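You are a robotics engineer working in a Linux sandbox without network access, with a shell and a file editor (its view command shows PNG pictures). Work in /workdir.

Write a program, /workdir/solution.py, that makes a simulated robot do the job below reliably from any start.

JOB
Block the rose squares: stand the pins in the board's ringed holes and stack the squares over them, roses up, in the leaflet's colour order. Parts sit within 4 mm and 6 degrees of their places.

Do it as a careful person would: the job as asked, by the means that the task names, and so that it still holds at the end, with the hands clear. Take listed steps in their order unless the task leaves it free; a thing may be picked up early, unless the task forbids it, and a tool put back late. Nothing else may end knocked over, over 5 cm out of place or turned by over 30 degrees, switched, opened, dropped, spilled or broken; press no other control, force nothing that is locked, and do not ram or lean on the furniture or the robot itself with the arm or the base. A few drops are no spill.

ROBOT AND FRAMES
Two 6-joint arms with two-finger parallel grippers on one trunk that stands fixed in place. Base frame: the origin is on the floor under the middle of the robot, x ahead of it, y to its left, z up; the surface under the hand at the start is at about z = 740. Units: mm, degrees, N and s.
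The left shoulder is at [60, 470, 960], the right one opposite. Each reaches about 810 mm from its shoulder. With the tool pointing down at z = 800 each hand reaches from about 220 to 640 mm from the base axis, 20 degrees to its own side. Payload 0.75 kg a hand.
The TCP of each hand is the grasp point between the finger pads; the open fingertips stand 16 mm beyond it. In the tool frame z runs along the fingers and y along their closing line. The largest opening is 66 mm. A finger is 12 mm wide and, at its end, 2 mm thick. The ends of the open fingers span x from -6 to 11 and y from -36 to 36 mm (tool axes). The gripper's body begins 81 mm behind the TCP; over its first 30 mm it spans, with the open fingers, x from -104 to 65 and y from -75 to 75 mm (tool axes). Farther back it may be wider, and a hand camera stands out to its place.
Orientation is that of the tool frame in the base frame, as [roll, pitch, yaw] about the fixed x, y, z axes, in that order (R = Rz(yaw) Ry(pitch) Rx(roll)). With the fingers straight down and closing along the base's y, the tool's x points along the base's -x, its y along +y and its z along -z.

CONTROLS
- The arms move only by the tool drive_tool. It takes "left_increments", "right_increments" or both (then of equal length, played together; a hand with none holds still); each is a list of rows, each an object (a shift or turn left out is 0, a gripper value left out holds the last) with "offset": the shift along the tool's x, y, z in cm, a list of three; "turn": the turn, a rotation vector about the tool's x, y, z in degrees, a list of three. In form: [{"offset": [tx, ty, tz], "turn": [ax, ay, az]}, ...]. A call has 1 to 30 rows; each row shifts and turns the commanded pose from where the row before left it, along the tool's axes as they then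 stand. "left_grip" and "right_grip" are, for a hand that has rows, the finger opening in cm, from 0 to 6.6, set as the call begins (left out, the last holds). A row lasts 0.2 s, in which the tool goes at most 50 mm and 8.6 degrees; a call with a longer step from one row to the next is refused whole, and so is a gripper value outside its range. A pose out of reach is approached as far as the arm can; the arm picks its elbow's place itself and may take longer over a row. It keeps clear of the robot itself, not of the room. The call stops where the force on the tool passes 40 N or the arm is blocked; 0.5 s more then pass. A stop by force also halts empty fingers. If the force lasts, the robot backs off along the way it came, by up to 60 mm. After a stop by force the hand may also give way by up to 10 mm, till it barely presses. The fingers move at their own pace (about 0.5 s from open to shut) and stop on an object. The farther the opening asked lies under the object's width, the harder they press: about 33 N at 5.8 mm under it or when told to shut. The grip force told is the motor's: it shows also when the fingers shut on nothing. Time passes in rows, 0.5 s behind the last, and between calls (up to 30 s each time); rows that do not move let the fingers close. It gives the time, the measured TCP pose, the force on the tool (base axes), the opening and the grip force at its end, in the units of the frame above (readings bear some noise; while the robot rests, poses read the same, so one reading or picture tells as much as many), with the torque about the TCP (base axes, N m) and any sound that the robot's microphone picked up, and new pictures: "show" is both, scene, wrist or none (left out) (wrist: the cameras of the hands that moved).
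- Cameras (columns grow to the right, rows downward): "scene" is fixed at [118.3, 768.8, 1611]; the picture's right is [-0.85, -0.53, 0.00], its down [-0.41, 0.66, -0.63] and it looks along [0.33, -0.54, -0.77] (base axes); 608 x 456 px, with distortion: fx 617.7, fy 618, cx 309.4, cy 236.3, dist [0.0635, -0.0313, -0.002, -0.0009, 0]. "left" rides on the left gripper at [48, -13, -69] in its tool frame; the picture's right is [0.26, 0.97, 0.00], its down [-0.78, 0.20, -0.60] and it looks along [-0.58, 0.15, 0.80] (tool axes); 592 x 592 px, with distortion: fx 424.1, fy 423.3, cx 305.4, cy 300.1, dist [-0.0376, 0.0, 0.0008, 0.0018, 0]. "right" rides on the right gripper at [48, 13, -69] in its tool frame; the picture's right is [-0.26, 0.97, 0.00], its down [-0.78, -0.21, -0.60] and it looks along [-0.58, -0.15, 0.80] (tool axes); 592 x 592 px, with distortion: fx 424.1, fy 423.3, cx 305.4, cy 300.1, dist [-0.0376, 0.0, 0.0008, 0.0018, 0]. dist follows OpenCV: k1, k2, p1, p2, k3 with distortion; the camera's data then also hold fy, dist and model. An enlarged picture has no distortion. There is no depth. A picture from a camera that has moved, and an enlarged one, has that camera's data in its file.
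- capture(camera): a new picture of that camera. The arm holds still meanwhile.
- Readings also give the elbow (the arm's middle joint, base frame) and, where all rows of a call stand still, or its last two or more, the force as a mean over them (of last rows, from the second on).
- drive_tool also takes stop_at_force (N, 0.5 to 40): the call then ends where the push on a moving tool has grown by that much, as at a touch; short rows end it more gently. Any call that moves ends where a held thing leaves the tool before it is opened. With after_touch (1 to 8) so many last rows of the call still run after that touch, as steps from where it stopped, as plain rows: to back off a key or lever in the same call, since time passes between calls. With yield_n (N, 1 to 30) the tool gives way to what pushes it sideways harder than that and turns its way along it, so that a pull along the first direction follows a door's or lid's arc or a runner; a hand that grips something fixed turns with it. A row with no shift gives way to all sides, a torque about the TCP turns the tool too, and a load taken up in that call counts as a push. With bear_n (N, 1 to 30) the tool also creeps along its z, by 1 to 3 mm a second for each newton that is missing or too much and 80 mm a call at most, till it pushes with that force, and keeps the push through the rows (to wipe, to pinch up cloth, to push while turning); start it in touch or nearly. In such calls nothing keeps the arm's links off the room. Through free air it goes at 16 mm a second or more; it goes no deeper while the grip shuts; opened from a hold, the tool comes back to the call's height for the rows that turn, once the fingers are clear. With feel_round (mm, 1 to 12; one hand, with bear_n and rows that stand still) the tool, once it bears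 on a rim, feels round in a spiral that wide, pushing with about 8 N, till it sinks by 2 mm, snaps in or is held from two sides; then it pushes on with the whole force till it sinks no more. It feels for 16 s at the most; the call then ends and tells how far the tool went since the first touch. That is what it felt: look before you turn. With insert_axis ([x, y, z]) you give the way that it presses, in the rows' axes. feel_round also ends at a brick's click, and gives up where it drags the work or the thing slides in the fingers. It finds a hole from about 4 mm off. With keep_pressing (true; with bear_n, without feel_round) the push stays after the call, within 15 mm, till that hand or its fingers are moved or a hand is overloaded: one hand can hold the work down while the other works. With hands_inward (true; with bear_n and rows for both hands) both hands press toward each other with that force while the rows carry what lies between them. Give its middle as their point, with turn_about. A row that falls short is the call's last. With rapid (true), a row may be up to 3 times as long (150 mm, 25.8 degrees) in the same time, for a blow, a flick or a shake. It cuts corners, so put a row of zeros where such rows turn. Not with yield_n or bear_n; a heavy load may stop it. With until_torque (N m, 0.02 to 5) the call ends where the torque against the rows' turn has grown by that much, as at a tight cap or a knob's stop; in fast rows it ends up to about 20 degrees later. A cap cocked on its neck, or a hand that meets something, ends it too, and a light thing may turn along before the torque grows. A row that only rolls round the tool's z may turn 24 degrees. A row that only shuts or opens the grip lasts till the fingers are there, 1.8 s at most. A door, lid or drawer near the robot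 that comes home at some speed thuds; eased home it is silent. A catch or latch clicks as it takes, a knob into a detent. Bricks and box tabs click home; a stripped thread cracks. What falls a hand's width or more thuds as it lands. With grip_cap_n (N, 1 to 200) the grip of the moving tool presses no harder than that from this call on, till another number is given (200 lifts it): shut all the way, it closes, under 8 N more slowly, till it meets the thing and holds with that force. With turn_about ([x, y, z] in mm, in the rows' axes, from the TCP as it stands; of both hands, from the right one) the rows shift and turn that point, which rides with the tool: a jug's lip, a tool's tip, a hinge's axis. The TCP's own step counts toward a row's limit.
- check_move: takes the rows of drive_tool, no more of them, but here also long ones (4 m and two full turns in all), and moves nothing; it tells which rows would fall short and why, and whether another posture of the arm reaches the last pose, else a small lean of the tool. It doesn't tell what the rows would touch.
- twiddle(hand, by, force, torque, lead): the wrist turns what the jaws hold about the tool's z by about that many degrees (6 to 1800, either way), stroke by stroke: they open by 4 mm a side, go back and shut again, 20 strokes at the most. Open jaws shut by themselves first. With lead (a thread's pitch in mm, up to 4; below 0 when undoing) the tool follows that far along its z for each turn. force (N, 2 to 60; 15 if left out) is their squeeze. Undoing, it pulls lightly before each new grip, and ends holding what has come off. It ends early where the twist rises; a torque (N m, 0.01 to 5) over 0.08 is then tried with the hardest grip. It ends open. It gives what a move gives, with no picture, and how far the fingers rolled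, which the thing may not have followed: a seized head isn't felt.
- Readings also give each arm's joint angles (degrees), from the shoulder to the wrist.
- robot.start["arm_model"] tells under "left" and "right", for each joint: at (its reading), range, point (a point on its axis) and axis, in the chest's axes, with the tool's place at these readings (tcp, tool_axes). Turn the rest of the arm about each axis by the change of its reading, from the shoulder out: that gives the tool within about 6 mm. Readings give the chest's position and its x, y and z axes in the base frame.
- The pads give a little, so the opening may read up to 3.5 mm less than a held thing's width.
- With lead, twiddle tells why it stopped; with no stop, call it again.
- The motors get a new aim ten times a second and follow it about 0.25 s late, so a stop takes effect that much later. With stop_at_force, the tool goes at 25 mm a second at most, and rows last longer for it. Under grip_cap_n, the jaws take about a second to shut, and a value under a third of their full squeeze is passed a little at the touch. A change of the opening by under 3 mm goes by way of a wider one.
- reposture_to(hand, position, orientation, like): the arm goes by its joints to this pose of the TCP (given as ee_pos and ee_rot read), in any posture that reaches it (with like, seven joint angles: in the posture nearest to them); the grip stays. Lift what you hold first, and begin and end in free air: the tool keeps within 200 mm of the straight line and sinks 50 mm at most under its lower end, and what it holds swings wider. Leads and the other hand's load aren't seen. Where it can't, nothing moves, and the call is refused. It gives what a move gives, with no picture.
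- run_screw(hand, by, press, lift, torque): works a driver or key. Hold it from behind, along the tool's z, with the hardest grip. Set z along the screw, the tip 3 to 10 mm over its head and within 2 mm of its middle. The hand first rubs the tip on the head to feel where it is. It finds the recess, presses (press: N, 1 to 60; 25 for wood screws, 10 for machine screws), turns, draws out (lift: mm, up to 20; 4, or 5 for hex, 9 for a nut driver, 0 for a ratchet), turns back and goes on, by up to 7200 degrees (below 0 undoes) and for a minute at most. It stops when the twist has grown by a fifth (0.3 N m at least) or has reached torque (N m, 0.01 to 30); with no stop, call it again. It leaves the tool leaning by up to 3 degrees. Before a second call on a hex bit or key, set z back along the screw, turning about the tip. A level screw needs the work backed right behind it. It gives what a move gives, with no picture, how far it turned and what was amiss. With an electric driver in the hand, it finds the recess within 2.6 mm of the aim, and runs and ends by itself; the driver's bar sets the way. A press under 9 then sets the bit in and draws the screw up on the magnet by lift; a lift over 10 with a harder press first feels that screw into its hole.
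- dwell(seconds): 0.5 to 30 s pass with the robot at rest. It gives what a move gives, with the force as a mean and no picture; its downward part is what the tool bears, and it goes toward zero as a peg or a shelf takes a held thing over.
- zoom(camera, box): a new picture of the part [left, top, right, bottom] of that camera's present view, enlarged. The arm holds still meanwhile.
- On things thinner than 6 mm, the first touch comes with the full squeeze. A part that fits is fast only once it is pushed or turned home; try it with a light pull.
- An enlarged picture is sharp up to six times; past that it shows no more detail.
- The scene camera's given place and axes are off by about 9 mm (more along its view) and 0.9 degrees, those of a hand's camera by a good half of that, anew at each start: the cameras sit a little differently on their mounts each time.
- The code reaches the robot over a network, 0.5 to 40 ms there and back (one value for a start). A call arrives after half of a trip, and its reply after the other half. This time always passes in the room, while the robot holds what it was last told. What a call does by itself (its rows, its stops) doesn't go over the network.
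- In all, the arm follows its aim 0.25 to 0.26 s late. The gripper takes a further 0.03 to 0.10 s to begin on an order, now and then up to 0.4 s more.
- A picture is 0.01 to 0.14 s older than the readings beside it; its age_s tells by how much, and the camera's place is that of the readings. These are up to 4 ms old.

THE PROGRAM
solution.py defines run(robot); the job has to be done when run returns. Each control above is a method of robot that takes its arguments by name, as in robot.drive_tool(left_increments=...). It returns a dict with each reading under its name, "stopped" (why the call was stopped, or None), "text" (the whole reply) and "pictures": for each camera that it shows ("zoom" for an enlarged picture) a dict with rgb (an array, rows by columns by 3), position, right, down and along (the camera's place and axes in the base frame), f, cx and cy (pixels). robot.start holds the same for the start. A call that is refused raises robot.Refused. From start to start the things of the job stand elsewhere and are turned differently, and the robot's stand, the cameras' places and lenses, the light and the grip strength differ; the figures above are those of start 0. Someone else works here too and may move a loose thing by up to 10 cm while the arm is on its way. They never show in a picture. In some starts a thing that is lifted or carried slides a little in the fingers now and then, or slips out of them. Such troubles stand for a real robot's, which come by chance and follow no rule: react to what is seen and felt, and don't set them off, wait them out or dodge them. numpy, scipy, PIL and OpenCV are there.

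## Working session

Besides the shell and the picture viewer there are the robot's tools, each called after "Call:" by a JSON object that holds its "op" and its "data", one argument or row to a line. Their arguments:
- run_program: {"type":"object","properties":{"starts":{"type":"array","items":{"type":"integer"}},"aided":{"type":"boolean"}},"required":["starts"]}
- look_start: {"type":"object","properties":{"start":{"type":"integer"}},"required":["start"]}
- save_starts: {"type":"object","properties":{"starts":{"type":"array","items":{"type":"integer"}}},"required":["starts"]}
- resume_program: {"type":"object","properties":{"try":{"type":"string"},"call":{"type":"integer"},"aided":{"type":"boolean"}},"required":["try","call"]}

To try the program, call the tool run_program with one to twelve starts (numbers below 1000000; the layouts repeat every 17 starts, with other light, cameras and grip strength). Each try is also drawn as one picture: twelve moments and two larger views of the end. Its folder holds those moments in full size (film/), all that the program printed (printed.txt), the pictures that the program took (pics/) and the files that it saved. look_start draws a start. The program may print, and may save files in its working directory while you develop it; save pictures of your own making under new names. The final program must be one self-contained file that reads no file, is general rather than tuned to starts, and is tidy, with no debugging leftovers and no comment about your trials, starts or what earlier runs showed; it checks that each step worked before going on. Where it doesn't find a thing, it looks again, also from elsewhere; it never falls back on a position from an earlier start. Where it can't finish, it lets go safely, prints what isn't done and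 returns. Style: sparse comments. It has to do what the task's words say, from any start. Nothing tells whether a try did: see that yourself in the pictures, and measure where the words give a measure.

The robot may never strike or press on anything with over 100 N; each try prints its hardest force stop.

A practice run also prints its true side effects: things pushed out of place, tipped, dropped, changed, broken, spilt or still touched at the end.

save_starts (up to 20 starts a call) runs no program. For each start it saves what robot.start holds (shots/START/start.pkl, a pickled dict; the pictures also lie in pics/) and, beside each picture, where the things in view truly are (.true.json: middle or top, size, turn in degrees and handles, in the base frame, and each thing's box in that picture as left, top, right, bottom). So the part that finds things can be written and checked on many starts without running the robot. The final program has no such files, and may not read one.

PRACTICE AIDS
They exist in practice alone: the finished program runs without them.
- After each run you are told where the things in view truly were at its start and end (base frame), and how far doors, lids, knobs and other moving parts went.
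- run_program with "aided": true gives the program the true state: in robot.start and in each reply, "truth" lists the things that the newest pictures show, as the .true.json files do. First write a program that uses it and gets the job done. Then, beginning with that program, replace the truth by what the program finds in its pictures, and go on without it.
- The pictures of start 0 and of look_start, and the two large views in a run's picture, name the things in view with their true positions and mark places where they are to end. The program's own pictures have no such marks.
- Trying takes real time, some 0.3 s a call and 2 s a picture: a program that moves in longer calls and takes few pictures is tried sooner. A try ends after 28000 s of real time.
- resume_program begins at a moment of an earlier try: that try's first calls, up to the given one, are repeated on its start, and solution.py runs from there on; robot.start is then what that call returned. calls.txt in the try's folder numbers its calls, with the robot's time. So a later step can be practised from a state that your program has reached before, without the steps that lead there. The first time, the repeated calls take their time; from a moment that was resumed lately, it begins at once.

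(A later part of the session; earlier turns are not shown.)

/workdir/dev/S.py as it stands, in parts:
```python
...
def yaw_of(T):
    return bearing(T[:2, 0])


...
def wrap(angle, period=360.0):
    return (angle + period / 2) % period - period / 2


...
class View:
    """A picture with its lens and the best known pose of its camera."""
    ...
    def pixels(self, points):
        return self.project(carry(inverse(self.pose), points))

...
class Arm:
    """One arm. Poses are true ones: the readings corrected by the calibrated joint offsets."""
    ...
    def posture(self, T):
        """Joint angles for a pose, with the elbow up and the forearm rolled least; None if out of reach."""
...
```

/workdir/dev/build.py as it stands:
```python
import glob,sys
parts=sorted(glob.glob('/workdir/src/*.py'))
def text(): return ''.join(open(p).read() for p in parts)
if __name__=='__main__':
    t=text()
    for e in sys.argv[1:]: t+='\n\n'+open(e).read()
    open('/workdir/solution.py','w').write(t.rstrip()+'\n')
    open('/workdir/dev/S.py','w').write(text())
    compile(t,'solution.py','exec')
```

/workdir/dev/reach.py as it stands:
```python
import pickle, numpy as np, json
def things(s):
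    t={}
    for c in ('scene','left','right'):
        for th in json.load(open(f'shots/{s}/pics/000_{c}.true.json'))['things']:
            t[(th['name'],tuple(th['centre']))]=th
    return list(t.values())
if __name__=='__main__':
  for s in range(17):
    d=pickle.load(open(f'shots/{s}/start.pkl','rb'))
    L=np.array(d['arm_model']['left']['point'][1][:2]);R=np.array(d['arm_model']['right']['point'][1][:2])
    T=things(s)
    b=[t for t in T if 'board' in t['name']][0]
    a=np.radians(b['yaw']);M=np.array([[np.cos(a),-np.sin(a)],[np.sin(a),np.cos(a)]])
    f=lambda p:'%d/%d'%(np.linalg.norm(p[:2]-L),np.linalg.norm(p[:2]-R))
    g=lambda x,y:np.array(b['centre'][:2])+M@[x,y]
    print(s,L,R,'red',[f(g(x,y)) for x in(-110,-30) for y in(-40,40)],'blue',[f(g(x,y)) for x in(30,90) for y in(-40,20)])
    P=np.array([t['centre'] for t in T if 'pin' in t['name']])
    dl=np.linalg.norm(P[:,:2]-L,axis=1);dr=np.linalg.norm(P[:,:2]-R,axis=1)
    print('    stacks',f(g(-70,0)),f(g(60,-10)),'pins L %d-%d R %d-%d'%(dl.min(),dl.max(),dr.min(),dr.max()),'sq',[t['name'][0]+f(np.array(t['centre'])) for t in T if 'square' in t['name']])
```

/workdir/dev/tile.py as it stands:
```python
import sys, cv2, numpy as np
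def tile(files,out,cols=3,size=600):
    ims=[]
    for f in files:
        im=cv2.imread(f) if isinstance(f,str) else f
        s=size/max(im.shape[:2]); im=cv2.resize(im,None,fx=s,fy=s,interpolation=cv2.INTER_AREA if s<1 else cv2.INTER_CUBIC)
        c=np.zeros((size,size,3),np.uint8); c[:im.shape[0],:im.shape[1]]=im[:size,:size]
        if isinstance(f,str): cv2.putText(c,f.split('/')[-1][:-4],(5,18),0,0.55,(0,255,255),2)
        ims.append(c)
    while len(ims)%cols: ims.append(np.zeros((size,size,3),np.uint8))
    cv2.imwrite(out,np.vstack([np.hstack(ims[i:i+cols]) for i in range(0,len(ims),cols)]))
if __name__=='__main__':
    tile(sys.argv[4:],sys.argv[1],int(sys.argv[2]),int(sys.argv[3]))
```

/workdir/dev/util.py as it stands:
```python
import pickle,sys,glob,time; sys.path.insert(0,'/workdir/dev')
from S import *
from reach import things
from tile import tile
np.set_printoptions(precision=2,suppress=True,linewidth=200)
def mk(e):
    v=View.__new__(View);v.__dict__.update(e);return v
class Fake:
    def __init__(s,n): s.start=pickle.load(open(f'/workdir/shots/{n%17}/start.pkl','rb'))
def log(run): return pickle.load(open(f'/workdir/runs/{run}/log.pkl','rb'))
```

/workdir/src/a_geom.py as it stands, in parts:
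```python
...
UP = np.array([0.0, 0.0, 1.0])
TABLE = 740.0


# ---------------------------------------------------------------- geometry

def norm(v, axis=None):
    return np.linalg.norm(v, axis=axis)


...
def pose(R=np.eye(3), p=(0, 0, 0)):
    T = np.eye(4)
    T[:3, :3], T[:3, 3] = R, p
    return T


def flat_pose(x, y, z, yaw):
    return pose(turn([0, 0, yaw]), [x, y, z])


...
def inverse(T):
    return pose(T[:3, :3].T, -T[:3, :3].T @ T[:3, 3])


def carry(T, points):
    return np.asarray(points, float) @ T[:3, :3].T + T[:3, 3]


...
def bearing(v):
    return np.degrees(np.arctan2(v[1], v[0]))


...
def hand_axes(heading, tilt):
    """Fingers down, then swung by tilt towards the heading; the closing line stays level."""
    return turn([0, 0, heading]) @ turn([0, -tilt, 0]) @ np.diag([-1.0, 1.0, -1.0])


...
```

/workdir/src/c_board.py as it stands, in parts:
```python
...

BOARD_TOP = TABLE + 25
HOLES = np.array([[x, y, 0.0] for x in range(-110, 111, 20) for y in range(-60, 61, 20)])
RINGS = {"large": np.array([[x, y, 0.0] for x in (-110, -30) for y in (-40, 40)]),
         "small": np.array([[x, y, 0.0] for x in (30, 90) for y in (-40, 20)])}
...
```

View /workdir/dev/t.png

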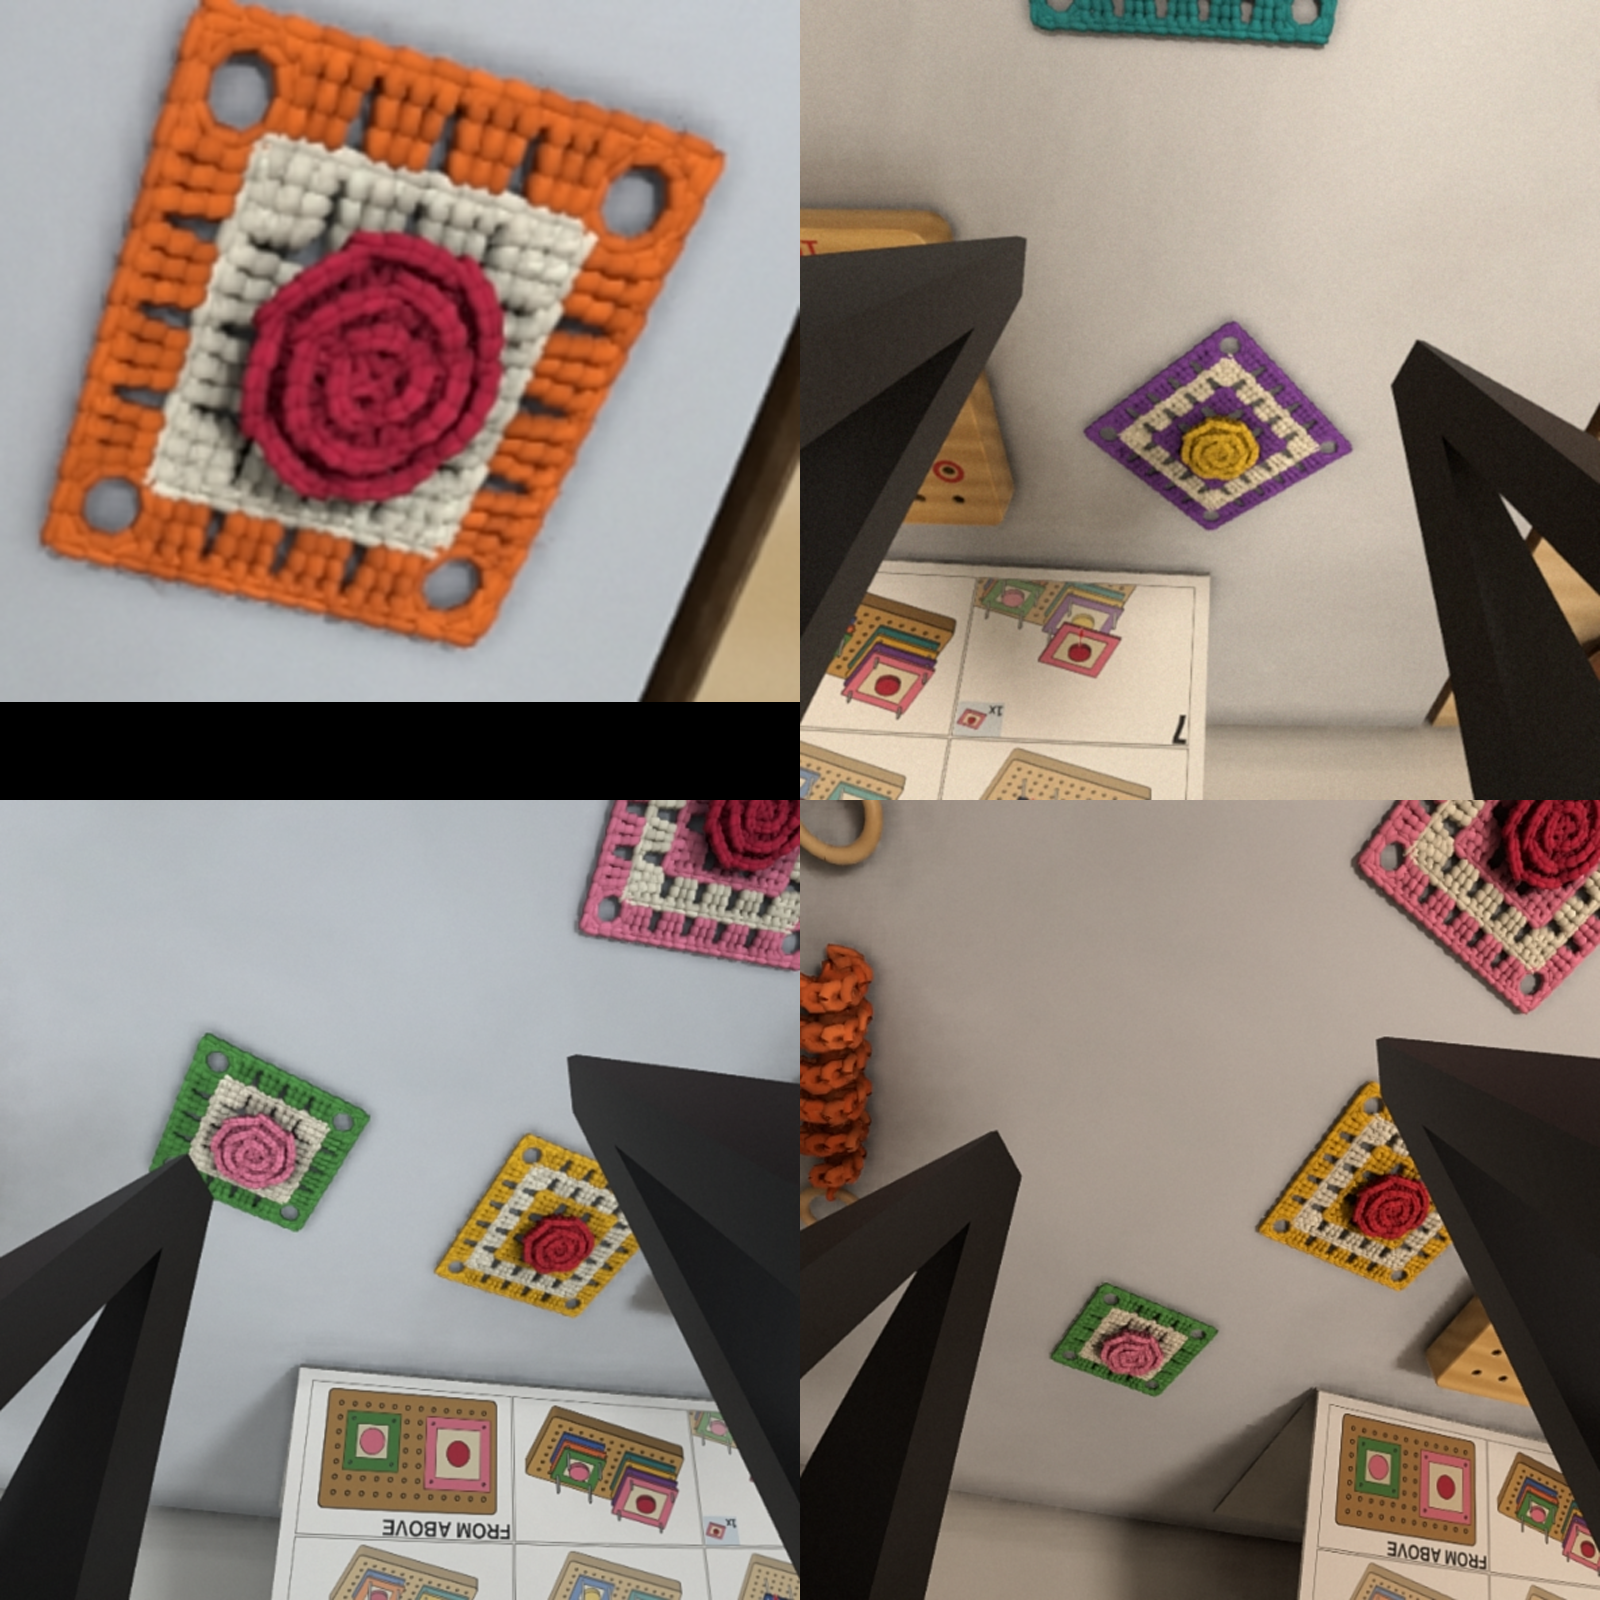

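```bash
cd /workdir && cat > src/e_hand.py <<'E'
# ---------------------------------------------------------------- the hand's shape

# Sections of a finger: z, its span in x, and its span in y beyond half the opening.
FINGER = np.array([[-76, -21, 19, 0, 27], [-60, -21, 19, 7, 27], [-50, -30, 26, 7, 26], [-38, -26, 18, 5.7, 24],
                   [0, -9, 11, 1.7, 9], [16, -5.5, 5.5, 0, 2]])
BODY = np.array([[[-22, -75, -95], [19, 75, -73]], [[-36, -75, -115], [30, 75, -90]],
                 [[43, -23, -94], [64, -7, -72]], [[19, -23, -92], [43, -7, -82]],
                 [[-110, -25, -138], [-36, 25, -92]]], float)


def shell(low, high, spacing):
    """Points on the faces of a box; a flat box gives its outline."""
    low, high = np.asarray(low, float), np.asarray(high, float)
    axes = [np.linspace(a, b, int(np.ceil((b - a) / spacing)) + 1) for a, b in zip(low, high)]
    points = np.stack(np.meshgrid(*axes), -1).reshape(-1, 3)
    return points[(((points == low) | (points == high)) & (high > low)).any(1)]


def finger_shell():
    rings = []
    for z in np.arange(16, -77, -4):
        x0, x1, y0, y1 = (np.interp(z, FINGER[:, 0], column) for column in FINGER.T[1:])
        rings.append(shell([x0, y0, z], [x1, y1, z], 5))
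    return np.vstack(rings)


FINGER_SHELL = finger_shell()
BODY_SHELL = np.vstack([shell(*box, 7) for box in BODY])


def hand_shell(side, opening):
    finger = FINGER_SHELL + [0, opening / 2, 0]
    return np.vstack([finger, finger * [1, -1, 1], BODY_SHELL * [1, 1 if side == "left" else -1, 1]])


def clearance(points, pins, blocks):
    """The least gap from points to upright pins (given by their tops) and to blocks (top's pose, half sizes)."""
    points, gap = points[points[:, 2] < PIN_TOP + 30], 30.0
    if not len(points):
        return gap
    for top in pins:
        away = points - top
        away[:, 2] = np.maximum(away[:, 2], 0)
        gap = min(gap, np.sqrt(np.einsum("ij,ij->i", away, away).min()) - PIN_RADIUS)
    for T, half in blocks:
        local = carry(inverse(T), points)
        gap = min(gap, np.maximum((abs(local[:, :2]) - half).max(1), local[:, 2]).min())
    return gap


E
python3 - <<'E'
import re
p='/workdir/src/a_geom.py';t=open(p).read()
t=t.replace("TABLE = 740.0\n","TABLE = 740.0\nBOARD_TOP = TABLE + 25\nPIN_LENGTH, PIN_RADIUS, HOLE_DEPTH = 85.0, 2.5, 19.0\nPIN_TOP = BOARD_TOP - HOLE_DEPTH + PIN_LENGTH\n")
open(p,'w').write(t)
p='/workdir/src/c_board.py';t=open(p).read()
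t=t.replace("BOARD_TOP = TABLE + 25\n","BOARD_HALF = np.array([130.0, 80.0])\n")
open(p,'w').write(t)
E
python3 dev/build.py
cat > dev/p1.py <<'E'
from util import *
import functools
HH=np.array([80,35.]);SL=np.array([[x,y,0.] for x in(-60,-20,20,60) for y in(-18,18)])
def world(s):
    T=things(s);b=[t for t in T if 'board' in t['name']][0];B=flat_pose(*b['centre'][:2],765,b['yaw'])
    P=[t for t in T if t['name']=='blocking pin'];c=np.mean([p['centre'] for p in P],0);H=flat_pose(*c[:2],765,P[0]['yaw'])
    return B,H,[t for t in T if 'square' in t['name']]
def ok(arm,T,span=592):
    q=arm.posture(T)
    if q is None or norm(T[:3,3]-199.7*T[:3,2]-arm.shoulder)>span: return None
    return q if np.all((q>arm.limits[:,0]+5)&(q<arm.limits[:,1]-5)) else None
def best(arm,p,t,sh,pins,blocks):
    o=(-99,None)
    for dh in(0,-10,10,-20,20,-30,30,-45,45):
        T=pose(hand_axes(bearing(p-arm.shoulder)+dh,t),p)
        if ok(arm,T) is None: continue
        c=min(clearance(carry(T,sh),pins,blocks),9)-abs(dh)/30
        if c>o[0]: o=(c,dh)
        if c>=9-(abs(dh)+10)/30: break
    return o
if __name__=='__main__':
  mode=sys.argv[1]
  for s in range(17):
    arm=Arm(Fake(s),'left');B,H,_=world(s);blocks=[(B,BOARD_HALF),(H,HH)];D=lambda p:norm((p-arm.shoulder)[:2])
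    rest=sorted(carry(H,SL+[0,0,66]),key=D);stand=[];sh=hand_shell('left',18)
    holes=[sorted(carry(B,RINGS[k]),key=D)[::-1] for k in RINGS];holes=holes[0]+holes[1]
    if mode=='far': holes.sort(key=D,reverse=True)
    o='%2d'%s;t0=time.time()
    for h in holes:
        bb=(-999,)
        for t in range(20,62,5):
            for L in(73,67,61,55):
                if L*np.sin(np.radians(t))>47: continue
                c,dh=best(arm,h+[0,0,L-13],t,sh,stand,blocks)
                if dh is None: continue
                for i,p in enumerate(rest[:4]):
                    if c-t/30<=bb[0]: break
                    c2,dh2=best(arm,p+[0,0,L-85],t,sh,rest[:i]+rest[i+1:],blocks)
                    sc=min(c,c2)-t/30
                    if sc>bb[0]: bb=(sc,i,t,L,c,dh,c2,dh2)
        if len(bb)==1: o+=' | NONE';continue
        rest.pop(bb[1]);stand.append(h+[0,0,66]);o+=' | t%d L%d %.0f/%d %.0f/%d'%bb[2:]
    print(o,'%.0fs'%(time.time()-t0))
E
python3 dev/p1.py leaflet; python3 dev/p1.py far
```

```text
 0 | t30 L73 9/0 9/0 | t20 L73 9/0 9/0 | t20 L73 9/0 9/0 | t20 L73 9/0 9/0 | t20 L73 9/0 9/0 | t20 L73 9/0 9/0 | t20 L73 9/0 9/0 | t20 L73 9/0 9/0 0s
 1 | t20 L73 9/0 9/0 | t20 L73 9/0 9/0 | t20 L73 9/0 9/0 | t20 L73 9/0 9/0 | t20 L73 9/0 9/0 | t20 L73 9/0 9/0 | t20 L73 9/0 9/0 | t20 L73 9/0 9/0 0s
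 2 | t20 L73 9/0 9/0 | t20 L73 9/0 9/0 | t20 L73 9/0 9/0 | t20 L73 9/0 9/0 | t25 L73 9/0 9/0 | t20 L73 9/0 9/0 | t20 L73 9/0 9/0 | t20 L73 9/0 9/0 0s
 3 | t20 L73 9/0 9/0 | t20 L73 9/0 9/0 | t20 L73 9/0 9/0 | t20 L73 9/0 9/0 | t30 L73 9/0 9/0 | t20 L73 9/0 9/0 | t20 L73 9/0 9/0 | t20 L73 9/0 9/0 0s
 4 | t20 L73 9/0 9/0 | t20 L73 9/0 9/0 | t20 L73 9/0 9/0 | t20 L73 9/0 9/0 | t25 L73 9/0 9/0 | t20 L73 9/0 9/0 | t20 L73 9/0 9/0 | t20 L73 9/0 9/0 0s
 5 | t20 L73 9/0 9/0 | t20 L73 9/0 9/0 | t20 L73 9/0 9/0 | t20 L73 9/0 9/0 | t30 L73 9/0 9/0 | t20 L73 9/0 9/0 | t20 L73 9/0 9/0 | t20 L73 9/0 9/0 0s
 6 | t35 L73 9/0 9/0 | t25 L73 9/0 9/0 | t20 L73 9/0 9/0 | t20 L73 9/0 9/0 | NONE | t40 L73 9/0 9/0 | t40 L73 9/0 9/0 | t25 L73 9/0 9/0 0s
 7 | t20 L73 9/0 9/0 | t20 L73 9/0 9/0 | t20 L73 9/0 9/0 | t20 L73 9/0 9/0 | t20 L73 9/0 9/0 | t20 L73 9/0 9/0 | t20 L73 9/0 9/0 | t20 L73 9/0 9/0 0s
 8 | t20 L73 9/0 9/0 | t20 L73 9/0 9/0 | t20 L73 9/0 9/0 | t20 L73 9/0 9/0 | t20 L73 9/0 9/0 | t20 L73 9/0 9/0 | t20 L73 9/0 9/0 | t20 L73 9/0 9/0 0s
 9 | t20 L73 9/0 9/0 | t20 L73 9/0 9/0 | t20 L73 9/0 9/0 | t20 L73 9/0 9/0 | t20 L73 9/0 9/0 | t20 L73 9/0 9/0 | t20 L73 9/0 9/0 | t20 L73 9/0 9/0 0s
10 | t20 L73 9/0 9/0 | t20 L73 9/0 9/0 | t20 L73 9/0 9/0 | t20 L73 9/0 9/0 | t20 L73 9/0 9/0 | t20 L73 9/0 9/0 | t20 L73 9/0 9/0 | t20 L73 9/0 9/0 0s
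11 | t20 L73 9/0 9/0 | t20 L73 9/0 9/0 | t20 L73 9/0 9/0 | t20 L73 9/0 9/0 | t20 L73 9/0 9/0 | t20 L73 9/0 9/0 | t20 L73 9/0 9/0 | t20 L73 9/0 9/0 0s
12 | t20 L73 9/0 9/0 | t20 L73 9/0 9/0 | t20 L73 9/0 9/0 | t20 L73 9/0 9/0 | t20 L73 9/0 9/0 | t20 L73 9/0 9/0 | t20 L73 9/0 9/0 | t20 L73 9/0 9/0 0s
13 | t20 L73 9/0 9/0 | t20 L73 9/0 9/0 | t20 L73 9/0 9/0 | t20 L73 9/0 9/0 | t20 L73 9/0 9/0 | t20 L73 9/0 9/0 | t20 L73 9/0 9/0 | t20 L73 9/0 9/0 0s
14 | t20 L73 9/0 9/0 | t20 L73 9/0 9/0 | t20 L73 9/0 9/0 | t20 L73 9/0 9/0 | t35 L73 9/0 9/0 | t25 L73 9/0 9/0 | t25 L73 9/0 9/0 | t20 L73 9/0 9/0 0s
15 | t40 L73 9/0 9/0 | t35 L73 9/0 9/0 | t20 L73 9/0 9/0 | t20 L73 9/0 9/0 | NONE | t40 L73 9/0 9/0 | t35 L73 9/0 9/0 | t25 L73 9/0 9/0 0s
16 | t20 L73 9/0 9/0 | t20 L73 9/0 9/0 | t20 L73 9/0 9/0 | t20 L73 9/0 9/0 | t35 L73 9/0 9/0 | t25 L73 9/0 9/0 | t20 L73 9/0 9/0 | t20 L73 9/0 9/0 0s
 0 | t30 L73 9/0 9/0 | t20 L73 9/0 9/0 | t20 L73 9/0 9/0 | t20 L73 9/0 9/0 | t20 L73 9/0 9/0 | t20 L73 9/0 9/0 | t20 L73 9/0 9/0 | t20 L73 9/0 9/0 0s
 1 | t20 L73 9/0 9/0 | t20 L73 9/0 9/0 | t20 L73 9/0 9/0 | t20 L73 9/0 9/0 | t20 L73 9/0 9/0 | t20 L73 9/0 9/0 | t20 L73 9/0 9/0 | t20 L73 9/0 9/0 0s
 2 | t25 L73 9/0 9/0 | t20 L73 9/0 9/0 | t20 L73 9/0 9/0 | t20 L73 9/0 9/0 | t20 L73 9/0 9/0 | t20 L73 9/0 9/0 | t20 L73 9/0 9/0 | t20 L73 9/0 9/0 0s
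 3 | t30 L73 9/0 9/0 | t20 L73 9/0 9/0 | t20 L73 9/0 9/0 | t20 L73 9/0 9/0 | t20 L73 9/0 9/0 | t20 L73 9/0 9/0 | t20 L73 9/0 9/0 | t20 L73 9/0 9/0 0s
 4 | t25 L73 9/0 9/0 | t20 L73 9/0 9/0 | t20 L73 9/0 9/0 | t20 L73 9/0 9/0 | t20 L73 9/0 9/0 | t20 L73 9/0 9/0 | t20 L73 9/0 9/0 | t20 L73 9/0 9/0 0s
 5 | t30 L73 9/0 9/0 | t20 L73 9/0 9/0 | t20 L73 9/0 9/0 | t20 L73 9/0 9/0 | t20 L73 9/0 9/0 | t20 L73 9/0 9/0 | t20 L73 9/0 9/0 | t20 L73 9/0 9/0 0s
 6 | NONE | t40 L73 9/0 9/0 | t40 L73 9/0 9/0 | t35 L73 9/0 9/0 | t25 L73 9/0 9/0 | t25 L73 9/0 9/0 | t20 L73 9/0 9/0 | t20 L73 9/0 9/0 0s
 7 | t20 L73 9/0 9/0 | t20 L73 9/0 9/0 | t20 L73 9/0 9/0 | t20 L73 9/0 9/0 | t20 L73 9/0 9/0 | t20 L73 9/0 9/0 | t20 L73 9/0 9/0 | t20 L73 9/0 9/0 0s
 8 | t20 L73 9/0 9/0 | t20 L73 9/0 9/0 | t20 L73 9/0 9/0 | t20 L73 9/0 9/0 | t20 L73 9/0 9/0 | t20 L73 9/0 9/0 | t20 L73 9/0 9/0 | t20 L73 9/0 9/0 0s
 9 | t20 L73 9/0 9/0 | t20 L73 9/0 9/0 | t20 L73 9/0 9/0 | t20 L73 9/0 9/0 | t20 L73 9/0 9/0 | t20 L73 9/0 9/0 | t20 L73 9/0 9/0 | t20 L73 9/0 9/0 0s
10 | t20 L73 9/0 9/0 | t20 L73 9/0 9/0 | t20 L73 9/0 9/0 | t20 L73 9/0 9/0 | t20 L73 9/0 9/0 | t20 L73 9/0 9/0 | t20 L73 9/0 9/0 | t20 L73 9/0 9/0 0s
11 | t20 L73 9/0 9/0 | t20 L73 9/0 9/0 | t20 L73 9/0 9/0 | t20 L73 9/0 9/0 | t20 L73 9/0 9/0 | t20 L73 9/0 9/0 | t20 L73 9/0 9/0 | t20 L73 9/0 9/0 0s
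12 | t20 L73 9/0 9/0 | t20 L73 9/0 9/0 | t20 L73 9/0 9/0 | t20 L73 9/0 9/0 | t20 L73 9/0 9/0 | t20 L73 9/0 9/0 | t20 L73 9/0 9/0 | t20 L73 9/0 9/0 0s
13 | t20 L73 9/0 9/0 | t20 L73 9/0 9/0 | t20 L73 9/0 9/0 | t20 L73 9/0 9/0 | t20 L73 9/0 9/0 | t20 L73 9/0 9/0 | t20 L73 9/0 9/0 | t20 L73 9/0 9/0 0s
14 | t35 L73 9/0 9/0 | t25 L73 9/0 9/0 | t25 L73 9/0 9/0 | t20 L73 9/0 9/0 | t20 L73 9/0 9/0 | t20 L73 9/0 9/0 | t20 L73 9/0 9/0 | t20 L73 9/0 9/0 0s
15 | NONE | t40 L73 9/0 9/0 | t40 L73 9/0 9/0 | t35 L73 9/0 9/0 | t35 L73 9/0 9/0 | t25 L73 9/0 9/0 | t20 L73 9/0 9/0 | t20 L73 9/0 9/0 0s
16 | t35 L73 9/0 9/0 | t25 L73 9/0 9/0 | t20 L73 9/0 9/0 | t20 L73 9/0 9/0 | t20 L73 9/0 9/0 | t20 L73 9/0 9/0 | t20 L73 9/0 9/0 | t20 L73 9/0 9/0 0s
```

```bash
cd /workdir && cat > dev/p2.py <<'E'
from p1 import *
import p1
for s in(6,15):
    arm=Arm(Fake(s),'left');B,H,_=world(s);blocks=[(B,BOARD_HALF),(H,HH)];D=lambda p:norm((p-arm.shoulder)[:2])
    stand=list(carry(B,RINGS['large']+[0,0,66]));h=max(carry(B,RINGS['small']),key=D);sh=hand_shell('left',16)
    rest=sorted(carry(H,SL+[0,0,66]),key=D)[4:]
    for t in(48,50,52,54,56):
        for L in(73,65,60,56):
            o='%d t%d L%d vis %.0f '%(s,t,L,L*np.sin(np.radians(t)))
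            for dh in(-20,-10,0,10,20):
                T=pose(hand_axes(bearing(h-arm.shoulder)+dh,t),h+[0,0,L-13]);sp=norm(T[:3,3]-199.7*T[:3,2]-arm.shoulder)
                o+=' | %.0f %3.0f'%(sp,clearance(carry(T,sh),stand,blocks))
            p=rest[0];o+='  pick %.0f'%best(arm,p+[0,0,L-85],t,sh,rest[1:],blocks)[0]
            print(o)
v=View(Fake(6).start['pictures']['left']);v.pose=arm.told_mount
for t in(40,45,50,55):
    print(t,[(L,v.pixels(L*np.array([np.sin(np.radians(t)),0,np.cos(np.radians(t))])).round(0)[1]) for L in(55,60,65,73)])
E
python3 dev/p2.py
```

```text
6 t48 L73 vis 54  | 618  25 | 610  30 | 607  30 | 610  30 | 618  30  pick 9
6 t48 L65 vis 48  | 618  22 | 610  27 | 607  30 | 610  30 | 618  29  pick 9
6 t48 L60 vis 45  | 618  18 | 610  24 | 607  30 | 610  28 | 618  25  pick 9
6 t48 L56 vis 42  | 618  14 | 610  22 | 607  28 | 610  25 | 618  23  pick 9
6 t50 L73 vis 56  | 614  24 | 605  30 | 602  30 | 605  30 | 614  30  pick 9
6 t50 L65 vis 50  | 614  19 | 605  25 | 602  30 | 605  29 | 614  26  pick 9
6 t50 L60 vis 46  | 614  14 | 605  22 | 603  30 | 605  25 | 614  23  pick 9
6 t50 L56 vis 43  | 614  11 | 606  20 | 603  29 | 606  22 | 614  21  pick 9
6 t52 L73 vis 58  | 610  23 | 601  29 | 598  30 | 601  30 | 610  30  pick 9
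6 t52 L65 vis 51  | 610  16 | 601  23 | 598  30 | 601  25 | 610  24  pick 9
6 t52 L60 vis 47  | 610  11 | 601  20 | 598  28 | 601  21 | 610  21  pick 9
6 t52 L56 vis 44  | 610   8 | 602  19 | 599  25 | 602  18 | 610  19  pick 9
6 t54 L73 vis 59  | 606  21 | 597  27 | 594  30 | 597  28 | 606  27  pick 9
6 t54 L65 vis 53  | 606  13 | 597  21 | 594  28 | 597  22 | 606  21  pick 9
6 t54 L60 vis 49  | 607   8 | 598  19 | 594  24 | 598  18 | 607  19  pick 9
6 t54 L56 vis 45  | 607   5 | 598  17 | 595  21 | 598  15 | 607  17  pick 9
6 t56 L73 vis 61  | 603  17 | 593  25 | 590  30 | 593  25 | 603  24  pick 9
6 t56 L65 vis 54  | 603   9 | 594  20 | 590  25 | 594  18 | 603  19  pick 9
6 t56 L60 vis 50  | 603   5 | 594  18 | 591  21 | 594  14 | 603  17  pick 9
6 t56 L56 vis 46  | 604   2 | 594  16 | 591  17 | 594  11 | 604  16  pick 9
15 t48 L73 vis 54  | 610  30 | 602  30 | 599  30 | 602  30 | 610  30  pick 9
15 t48 L65 vis 48  | 610  27 | 602  30 | 599  30 | 602  29 | 610  30  pick 9
15 t48 L60 vis 45  | 610  24 | 602  30 | 599  27 | 602  26 | 610  30  pick 9
15 t48 L56 vis 42  | 610  22 | 602  28 | 599  24 | 602  23 | 610  28  pick 9
15 t50 L73 vis 56  | 606  30 | 597  30 | 594  30 | 597  30 | 606  30  pick 9
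15 t50 L65 vis 50  | 606  25 | 597  30 | 594  28 | 597  27 | 606  30  pick 9
15 t50 L60 vis 46  | 606  22 | 597  30 | 594  24 | 597  23 | 606  30  pick 9
15 t50 L56 vis 43  | 606  21 | 598  28 | 595  21 | 598  21 | 606  29  pick 9
15 t52 L73 vis 58  | 602  29 | 593  30 | 590  30 | 593  30 | 602  30  pick 9
15 t52 L65 vis 51  | 602  24 | 593  30 | 590  25 | 593  24 | 602  30  pick 9
15 t52 L60 vis 47  | 602  21 | 593  28 | 590  21 | 593  21 | 602  30  pick 9
15 t52 L56 vis 44  | 602  19 | 593  25 | 590  17 | 593  19 | 602  29  pick 9
15 t54 L73 vis 59  | 598  27 | 589  30 | 586  28 | 589  28 | 598  30  pick 9
15 t54 L65 vis 53  | 598  22 | 589  28 | 586  21 | 589  22 | 598  30  pick 9
15 t54 L60 vis 49  | 599  19 | 589  24 | 586  17 | 589  20 | 599  30  pick 9
15 t54 L56 vis 45  | 599  18 | 590  21 | 587  14 | 590  18 | 599  29  pick 9
15 t56 L73 vis 61  | 595  25 | 585  30 | 582  24 | 585  25 | 595  30  pick 9
15 t56 L65 vis 54  | 595  20 | 586  24 | 582  18 | 586  20 | 595  30  pick 9
15 t56 L60 vis 50  | 595  18 | 586  20 | 583  14 | 586  18 | 595  30  pick 9
15 t56 L56 vis 46  | 596  17 | 586  17 | 583  10 | 586  17 | 596  29  pick 9
40 [(55, np.float64(66.0)), (60, np.float64(50.0)), (65, np.float64(33.0)), (73, np.float64(8.0))]
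45 [(55, np.float64(51.0)), (60, np.float64(33.0)), (65, np.float64(14.0)), (73, np.float64(-14.0))]
50 [(55, np.float64(37.0)), (60, np.float64(16.0)), (65, np.float64(-5.0)), (73, np.float64(-37.0))]
55 [(55, np.float64(23.0)), (60, np.float64(-1.0)), (65, np.float64(-24.0)), (73, np.float64(-61.0))]
```

```bash
cd /workdir && cat > dev/p3.py <<'E'
from p1 import *
PAD=np.array([1,0,11.5])
def at(p,h,t):
    R=hand_axes(h,t);return pose(R,p-R@PAD)
for s in range(17):
    arm=Arm(Fake(s),'left');B,H,SQ=world(s);blocks=[(B,BOARD_HALF),(H,HH)]
    stand=list(carry(B,np.vstack(list(RINGS.values()))+[0,0,66]));sh=hand_shell('left',46);o='%2d'%s
    for k in RINGS:
        c=carry(B,RINGS[k].mean(0));res=[]
        for t in(15,20,25,30,35,40,45):
            for dh in range(-60,61,10):
                h=bearing(c-arm.shoulder)+dh
                if ok(arm,at(c+[0,0,11+75],h,t)) is None: continue
                low=None
                for z in range(60,-1,-5):
                    T=at(c+[0,0,11+z],h,t)
                    if ok(arm,T) is None or clearance(carry(T,sh),stand,blocks)<4: break
                    low=z
                if low is not None: res.append((low+t/5+abs(dh)/10,low,t,dh,wrap(h-yaw_of(B),90)))
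        res.sort();o+=' || '+k+''.join(' | z%d t%d dh%d rel%d'%r[1:] for r in res[:2]);o+='  radial:'+str([r[1:3] for r in res if r[3]==0][:1])
    print(o)
E
python3 dev/p3.py
```

```text
 0 || large | z0 t15 dh0 rel-29 | z0 t15 dh-10 rel-39  radial:[(0, 15)] || small | z0 t45 dh-10 rel43 | z30 t15 dh40 rel3  radial:[(35, 40)]
 1 || large | z0 t15 dh-10 rel-37 | z0 t15 dh-20 rel42  radial:[(0, 40)] || small | z30 t15 dh40 rel1 | z30 t15 dh-50 rel1  radial:[(35, 25)]
 2 || large | z0 t15 dh0 rel-33 | z0 t15 dh-10 rel-43  radial:[(0, 15)] || small | z5 t45 dh0 rel-44 | z30 t15 dh40 rel-4  radial:[(5, 45)]
 3 || large | z0 t15 dh0 rel41 | z0 t15 dh-10 rel31  radial:[(0, 15)] || small | z10 t45 dh10 rel42 | z30 t40 dh10 rel42  radial:[(40, 20)]
 4 || large | z0 t15 dh-10 rel-39 | z0 t15 dh-20 rel40  radial:[(0, 35)] || small | z35 t20 dh0 rel-40 | z35 t20 dh-10 rel39  radial:[(35, 20)]
 5 || large | z0 t15 dh-20 rel-39 | z0 t15 dh-30 rel40  radial:[(20, 15)] || small | z30 t45 dh-10 rel-40 | z35 t20 dh-10 rel-40  radial:[(45, 15)]
 6 || large | z0 t20 dh0 rel-29 | z0 t20 dh-10 rel-39  radial:[(0, 20)] || small | z30 t45 dh-10 rel40 | z35 t40 dh0 rel-39  radial:[(35, 40)]
 7 || large | z0 t15 dh0 rel-29 | z0 t15 dh-10 rel-39  radial:[(0, 15)] || small | z0 t45 dh-30 rel43 | z5 t45 dh60 rel43  radial:[(45, 15)]
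 8 || large | z0 t15 dh-10 rel-37 | z0 t15 dh-20 rel42  radial:[(0, 40)] || small | z30 t15 dh40 rel1 | z30 t15 dh-50 rel1  radial:[(35, 25)]
 9 || large | z0 t15 dh0 rel-30 | z0 t15 dh-10 rel-40  radial:[(0, 15)] || small | z10 t45 dh0 rel-42 | z30 t15 dh40 rel-2  radial:[(10, 45)]
10 || large | z0 t15 dh0 rel-30 | z0 t15 dh-10 rel-40  radial:[(0, 15)] || small | z10 t45 dh0 rel-42 | z30 t15 dh40 rel-2  radial:[(10, 45)]
11 || large | z0 t15 dh-10 rel-32 | z0 t15 dh-20 rel-42  radial:[(15, 15)] || small | z5 t45 dh-10 rel-44 | z30 t15 dh30 rel-4  radial:[(40, 15)]
12 || large | z0 t15 dh-10 rel-36 | z0 t15 dh-20 rel43  radial:[(10, 15)] || small | z25 t45 dh-10 rel41 | z30 t15 dh40 rel1  radial:[(35, 25)]
13 || large | z0 t15 dh-10 rel-37 | z0 t15 dh-20 rel42  radial:[(0, 40)] || small | z30 t15 dh40 rel0 | z30 t15 dh-50 rel0  radial:[(35, 25)]
14 || large | z0 t15 dh0 rel-31 | z0 t15 dh-10 rel-41  radial:[(0, 15)] || small | z30 t45 dh0 rel-41 | z35 t25 dh0 rel-41  radial:[(30, 45)]
15 || large | z0 t25 dh-20 rel-37 | z0 t30 dh-20 rel-37  radial:[(25, 25)] || small | z10 t45 dh-20 rel42 | z35 t35 dh-10 rel-37  radial:[(45, 35)]
16 || large | z0 t15 dh0 rel-41 | z0 t15 dh-10 rel38  radial:[(0, 15)] || small | z35 t20 dh0 rel39 | z35 t25 dh0 rel39  radial:[(35, 20)]
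```

```bash
cd /workdir && cat > dev/c1.py <<'E'
from util import *
import json
def white_of(rgb):
    px=rgb.reshape(-1,3)[::7].astype(float);top=px.max(1)
    px=px[(top>90)&(top<250)&(px.min(1)>0.7*top)]
    w=np.median(px/px.mean(1,keepdims=True),0);return w,len(px)
R={}
for s in range(17):
    st=Fake(s).start;o='%d'%s
    for c in('scene','left','right'):
        v=View(st['pictures'][c]);w,n=white_of(v.rgb);o+=' %s %d'%(w,n)
        rgb=(v.rgb/w).astype(np.float32)/255;hsv=cv2.cvtColor(cv2.GaussianBlur(rgb,(0,0),.7),cv2.COLOR_RGB2HSV)
        for t in json.load(open(f'shots/{s}/pics/000_{c}.true.json'))['things']:
            l,u,r,b=t['box'] if 'box' in t else (0,0,0,0)
            if l<0 or u<0 or r>=rgb.shape[1] or b>=rgb.shape[0] or r==0: continue
            if 'square' in t['name'] or 'board' in t['name']:
                p=hsv[u:b,l:r];yy,xx=np.mgrid[-1:1:p.shape[0]*1j,-1:1:p.shape[1]*1j];m=(p[...,1]>.3)&(p[...,2]>.15)&(np.hypot(xx,yy)>.45)&(np.hypot(xx,yy)<.9)
                if m.mean()<.15: continue
                h=p[m][:,0];hist=np.array([np.sum(abs(wrap(h-a))<8) for a in range(360)]);a=hist.argmax();k=abs(wrap(h-a))<12
                R.setdefault((t['name'][:10],round(a/30)%12 if a>60 else 1),[]).append((a+np.median(wrap(h[k]-a)),*np.percentile(p[m][k][:,1],[25,75]),np.median(p[m][k][:,2])/np.median(hsv[...,2][hsv[...,1]<.15])))
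    if s<17: print(o)
for k in sorted(R): a=np.array(R[k]);print(k,len(a),'min',a.min(0),'med',np.median(a,0),'max',a.max(0))
E
python3 dev/c1.py
```

```text
0 [1.03 0.99 0.98] 21251 [1.03 1.01 0.96] 21031 [1.03 1.   0.96] 27802
1 [1.06 1.   0.93] 18637 [1.05 1.   0.95] 28357 [1.04 1.02 0.94] 28505
2 [1.01 1.01 0.98] 23465 [0.98 1.02 1.  ] 25844 [1.01 1.01 0.98] 28826
3 [1.07 1.   0.93] 18017 [1.08 1.   0.93] 25490 [1.11 0.99 0.9 ] 31033
4 [1.01 1.02 0.97] 19380 [1.04 1.01 0.95] 28340 [1.   1.02 0.98] 30141
5 [1.04 1.02 0.95] 20934 [1.08 1.   0.92] 24940 [1.   1.01 0.98] 30818
6 [1.09 1.   0.92] 18671 [1.04 1.01 0.94] 18231 [1.06 1.01 0.93] 32031
7 [1.02 1.02 0.96] 18836 [1.03 1.01 0.96] 25770 [1.02 1.03 0.95] 30438
8 [1.12 1.01 0.87] 17085 [1.11 1.01 0.88] 26438 [1.09 1.02 0.9 ] 30490
9 [1.04 1.   0.96] 20217 [0.99 1.   1.01] 24599 [0.97 1.   1.02] 29311
10 [1.01 1.01 0.98] 21174 [1.   1.02 0.98] 28527 [0.99 1.01 1.  ] 32242
11 [1.   1.01 0.99] 19198 [1.06 1.01 0.93] 27838 [1.02 1.   0.98] 34281
12 [1.04 1.   0.96] 17658 [1.01 1.01 0.99] 28042 [1.03 1.   0.97] 29324
13 [1.05 1.01 0.94] 15717 [1.09 1.01 0.91] 27076 [1.09 1.   0.91] 29427
14 [1.13 1.   0.87] 18156 [1.07 1.02 0.92] 26913 [1.05 1.02 0.93] 24826
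15 [1.09 1.   0.9 ] 16060 [1.08 1.   0.92] 23508 [1.15 0.98 0.87] 19429
16 [1.03 1.01 0.96] 19722 [1.   1.01 0.98] 28767 [1.01 1.01 0.98] 21884
('blocking b', 1) 31 min [34.17  0.42  0.5   0.71] med [35.62  0.5   0.55  0.99] max [36.52  0.52  0.56  1.23]
('large rose', 0) 23 min [344.05   0.33   0.39   0.98] med [345.3    0.39   0.45   1.12] max [349.23   0.42   0.63   1.32]
('large rose', 1) 35 min [38.77  0.38  0.55  0.79] med [40.82  0.49  0.75  1.  ] max [42.01  0.59  0.84  1.29]
('large rose', 6) 21 min [179.88   0.39   0.53   0.54] med [183.87   0.45   0.63   0.61] max [187.3    0.57   0.69   0.79]
('large rose', 9) 22 min [274.4    0.38   0.49   0.62] med [277.56   0.41   0.51   0.68] max [280.16   0.45   0.54   0.87]
('large rose', 10) 1 min [279.92   0.43   0.53   0.65] med [279.92   0.43   0.53   0.65] max [279.92   0.43   0.53   0.65]
('large rose', 11) 3 min [342.88   0.36   0.42   0.93] med [343.77   0.36   0.56   0.98] max [345.63   0.37   0.71   1.25]
('small rose', 1) 26 min [17.33  0.38  0.54  1.  ] med [20.08  0.53  0.77  1.12] max [21.96  0.69  0.82  1.47]
('small rose', 3) 18 min [101.92   0.33   0.41   0.49] med [107.14   0.42   0.5    0.63] max [109.5    0.46   0.52   0.86]
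('small rose', 4) 11 min [108.27   0.34   0.41   0.55] med [110.1    0.4    0.48   0.68] max [114.15   0.45   0.51   0.7 ]
('small rose', 7) 31 min [219.08   0.37   0.52   0.75] med [219.77   0.53   0.67   0.86] max [221.82   0.62   0.71   1.02]
```

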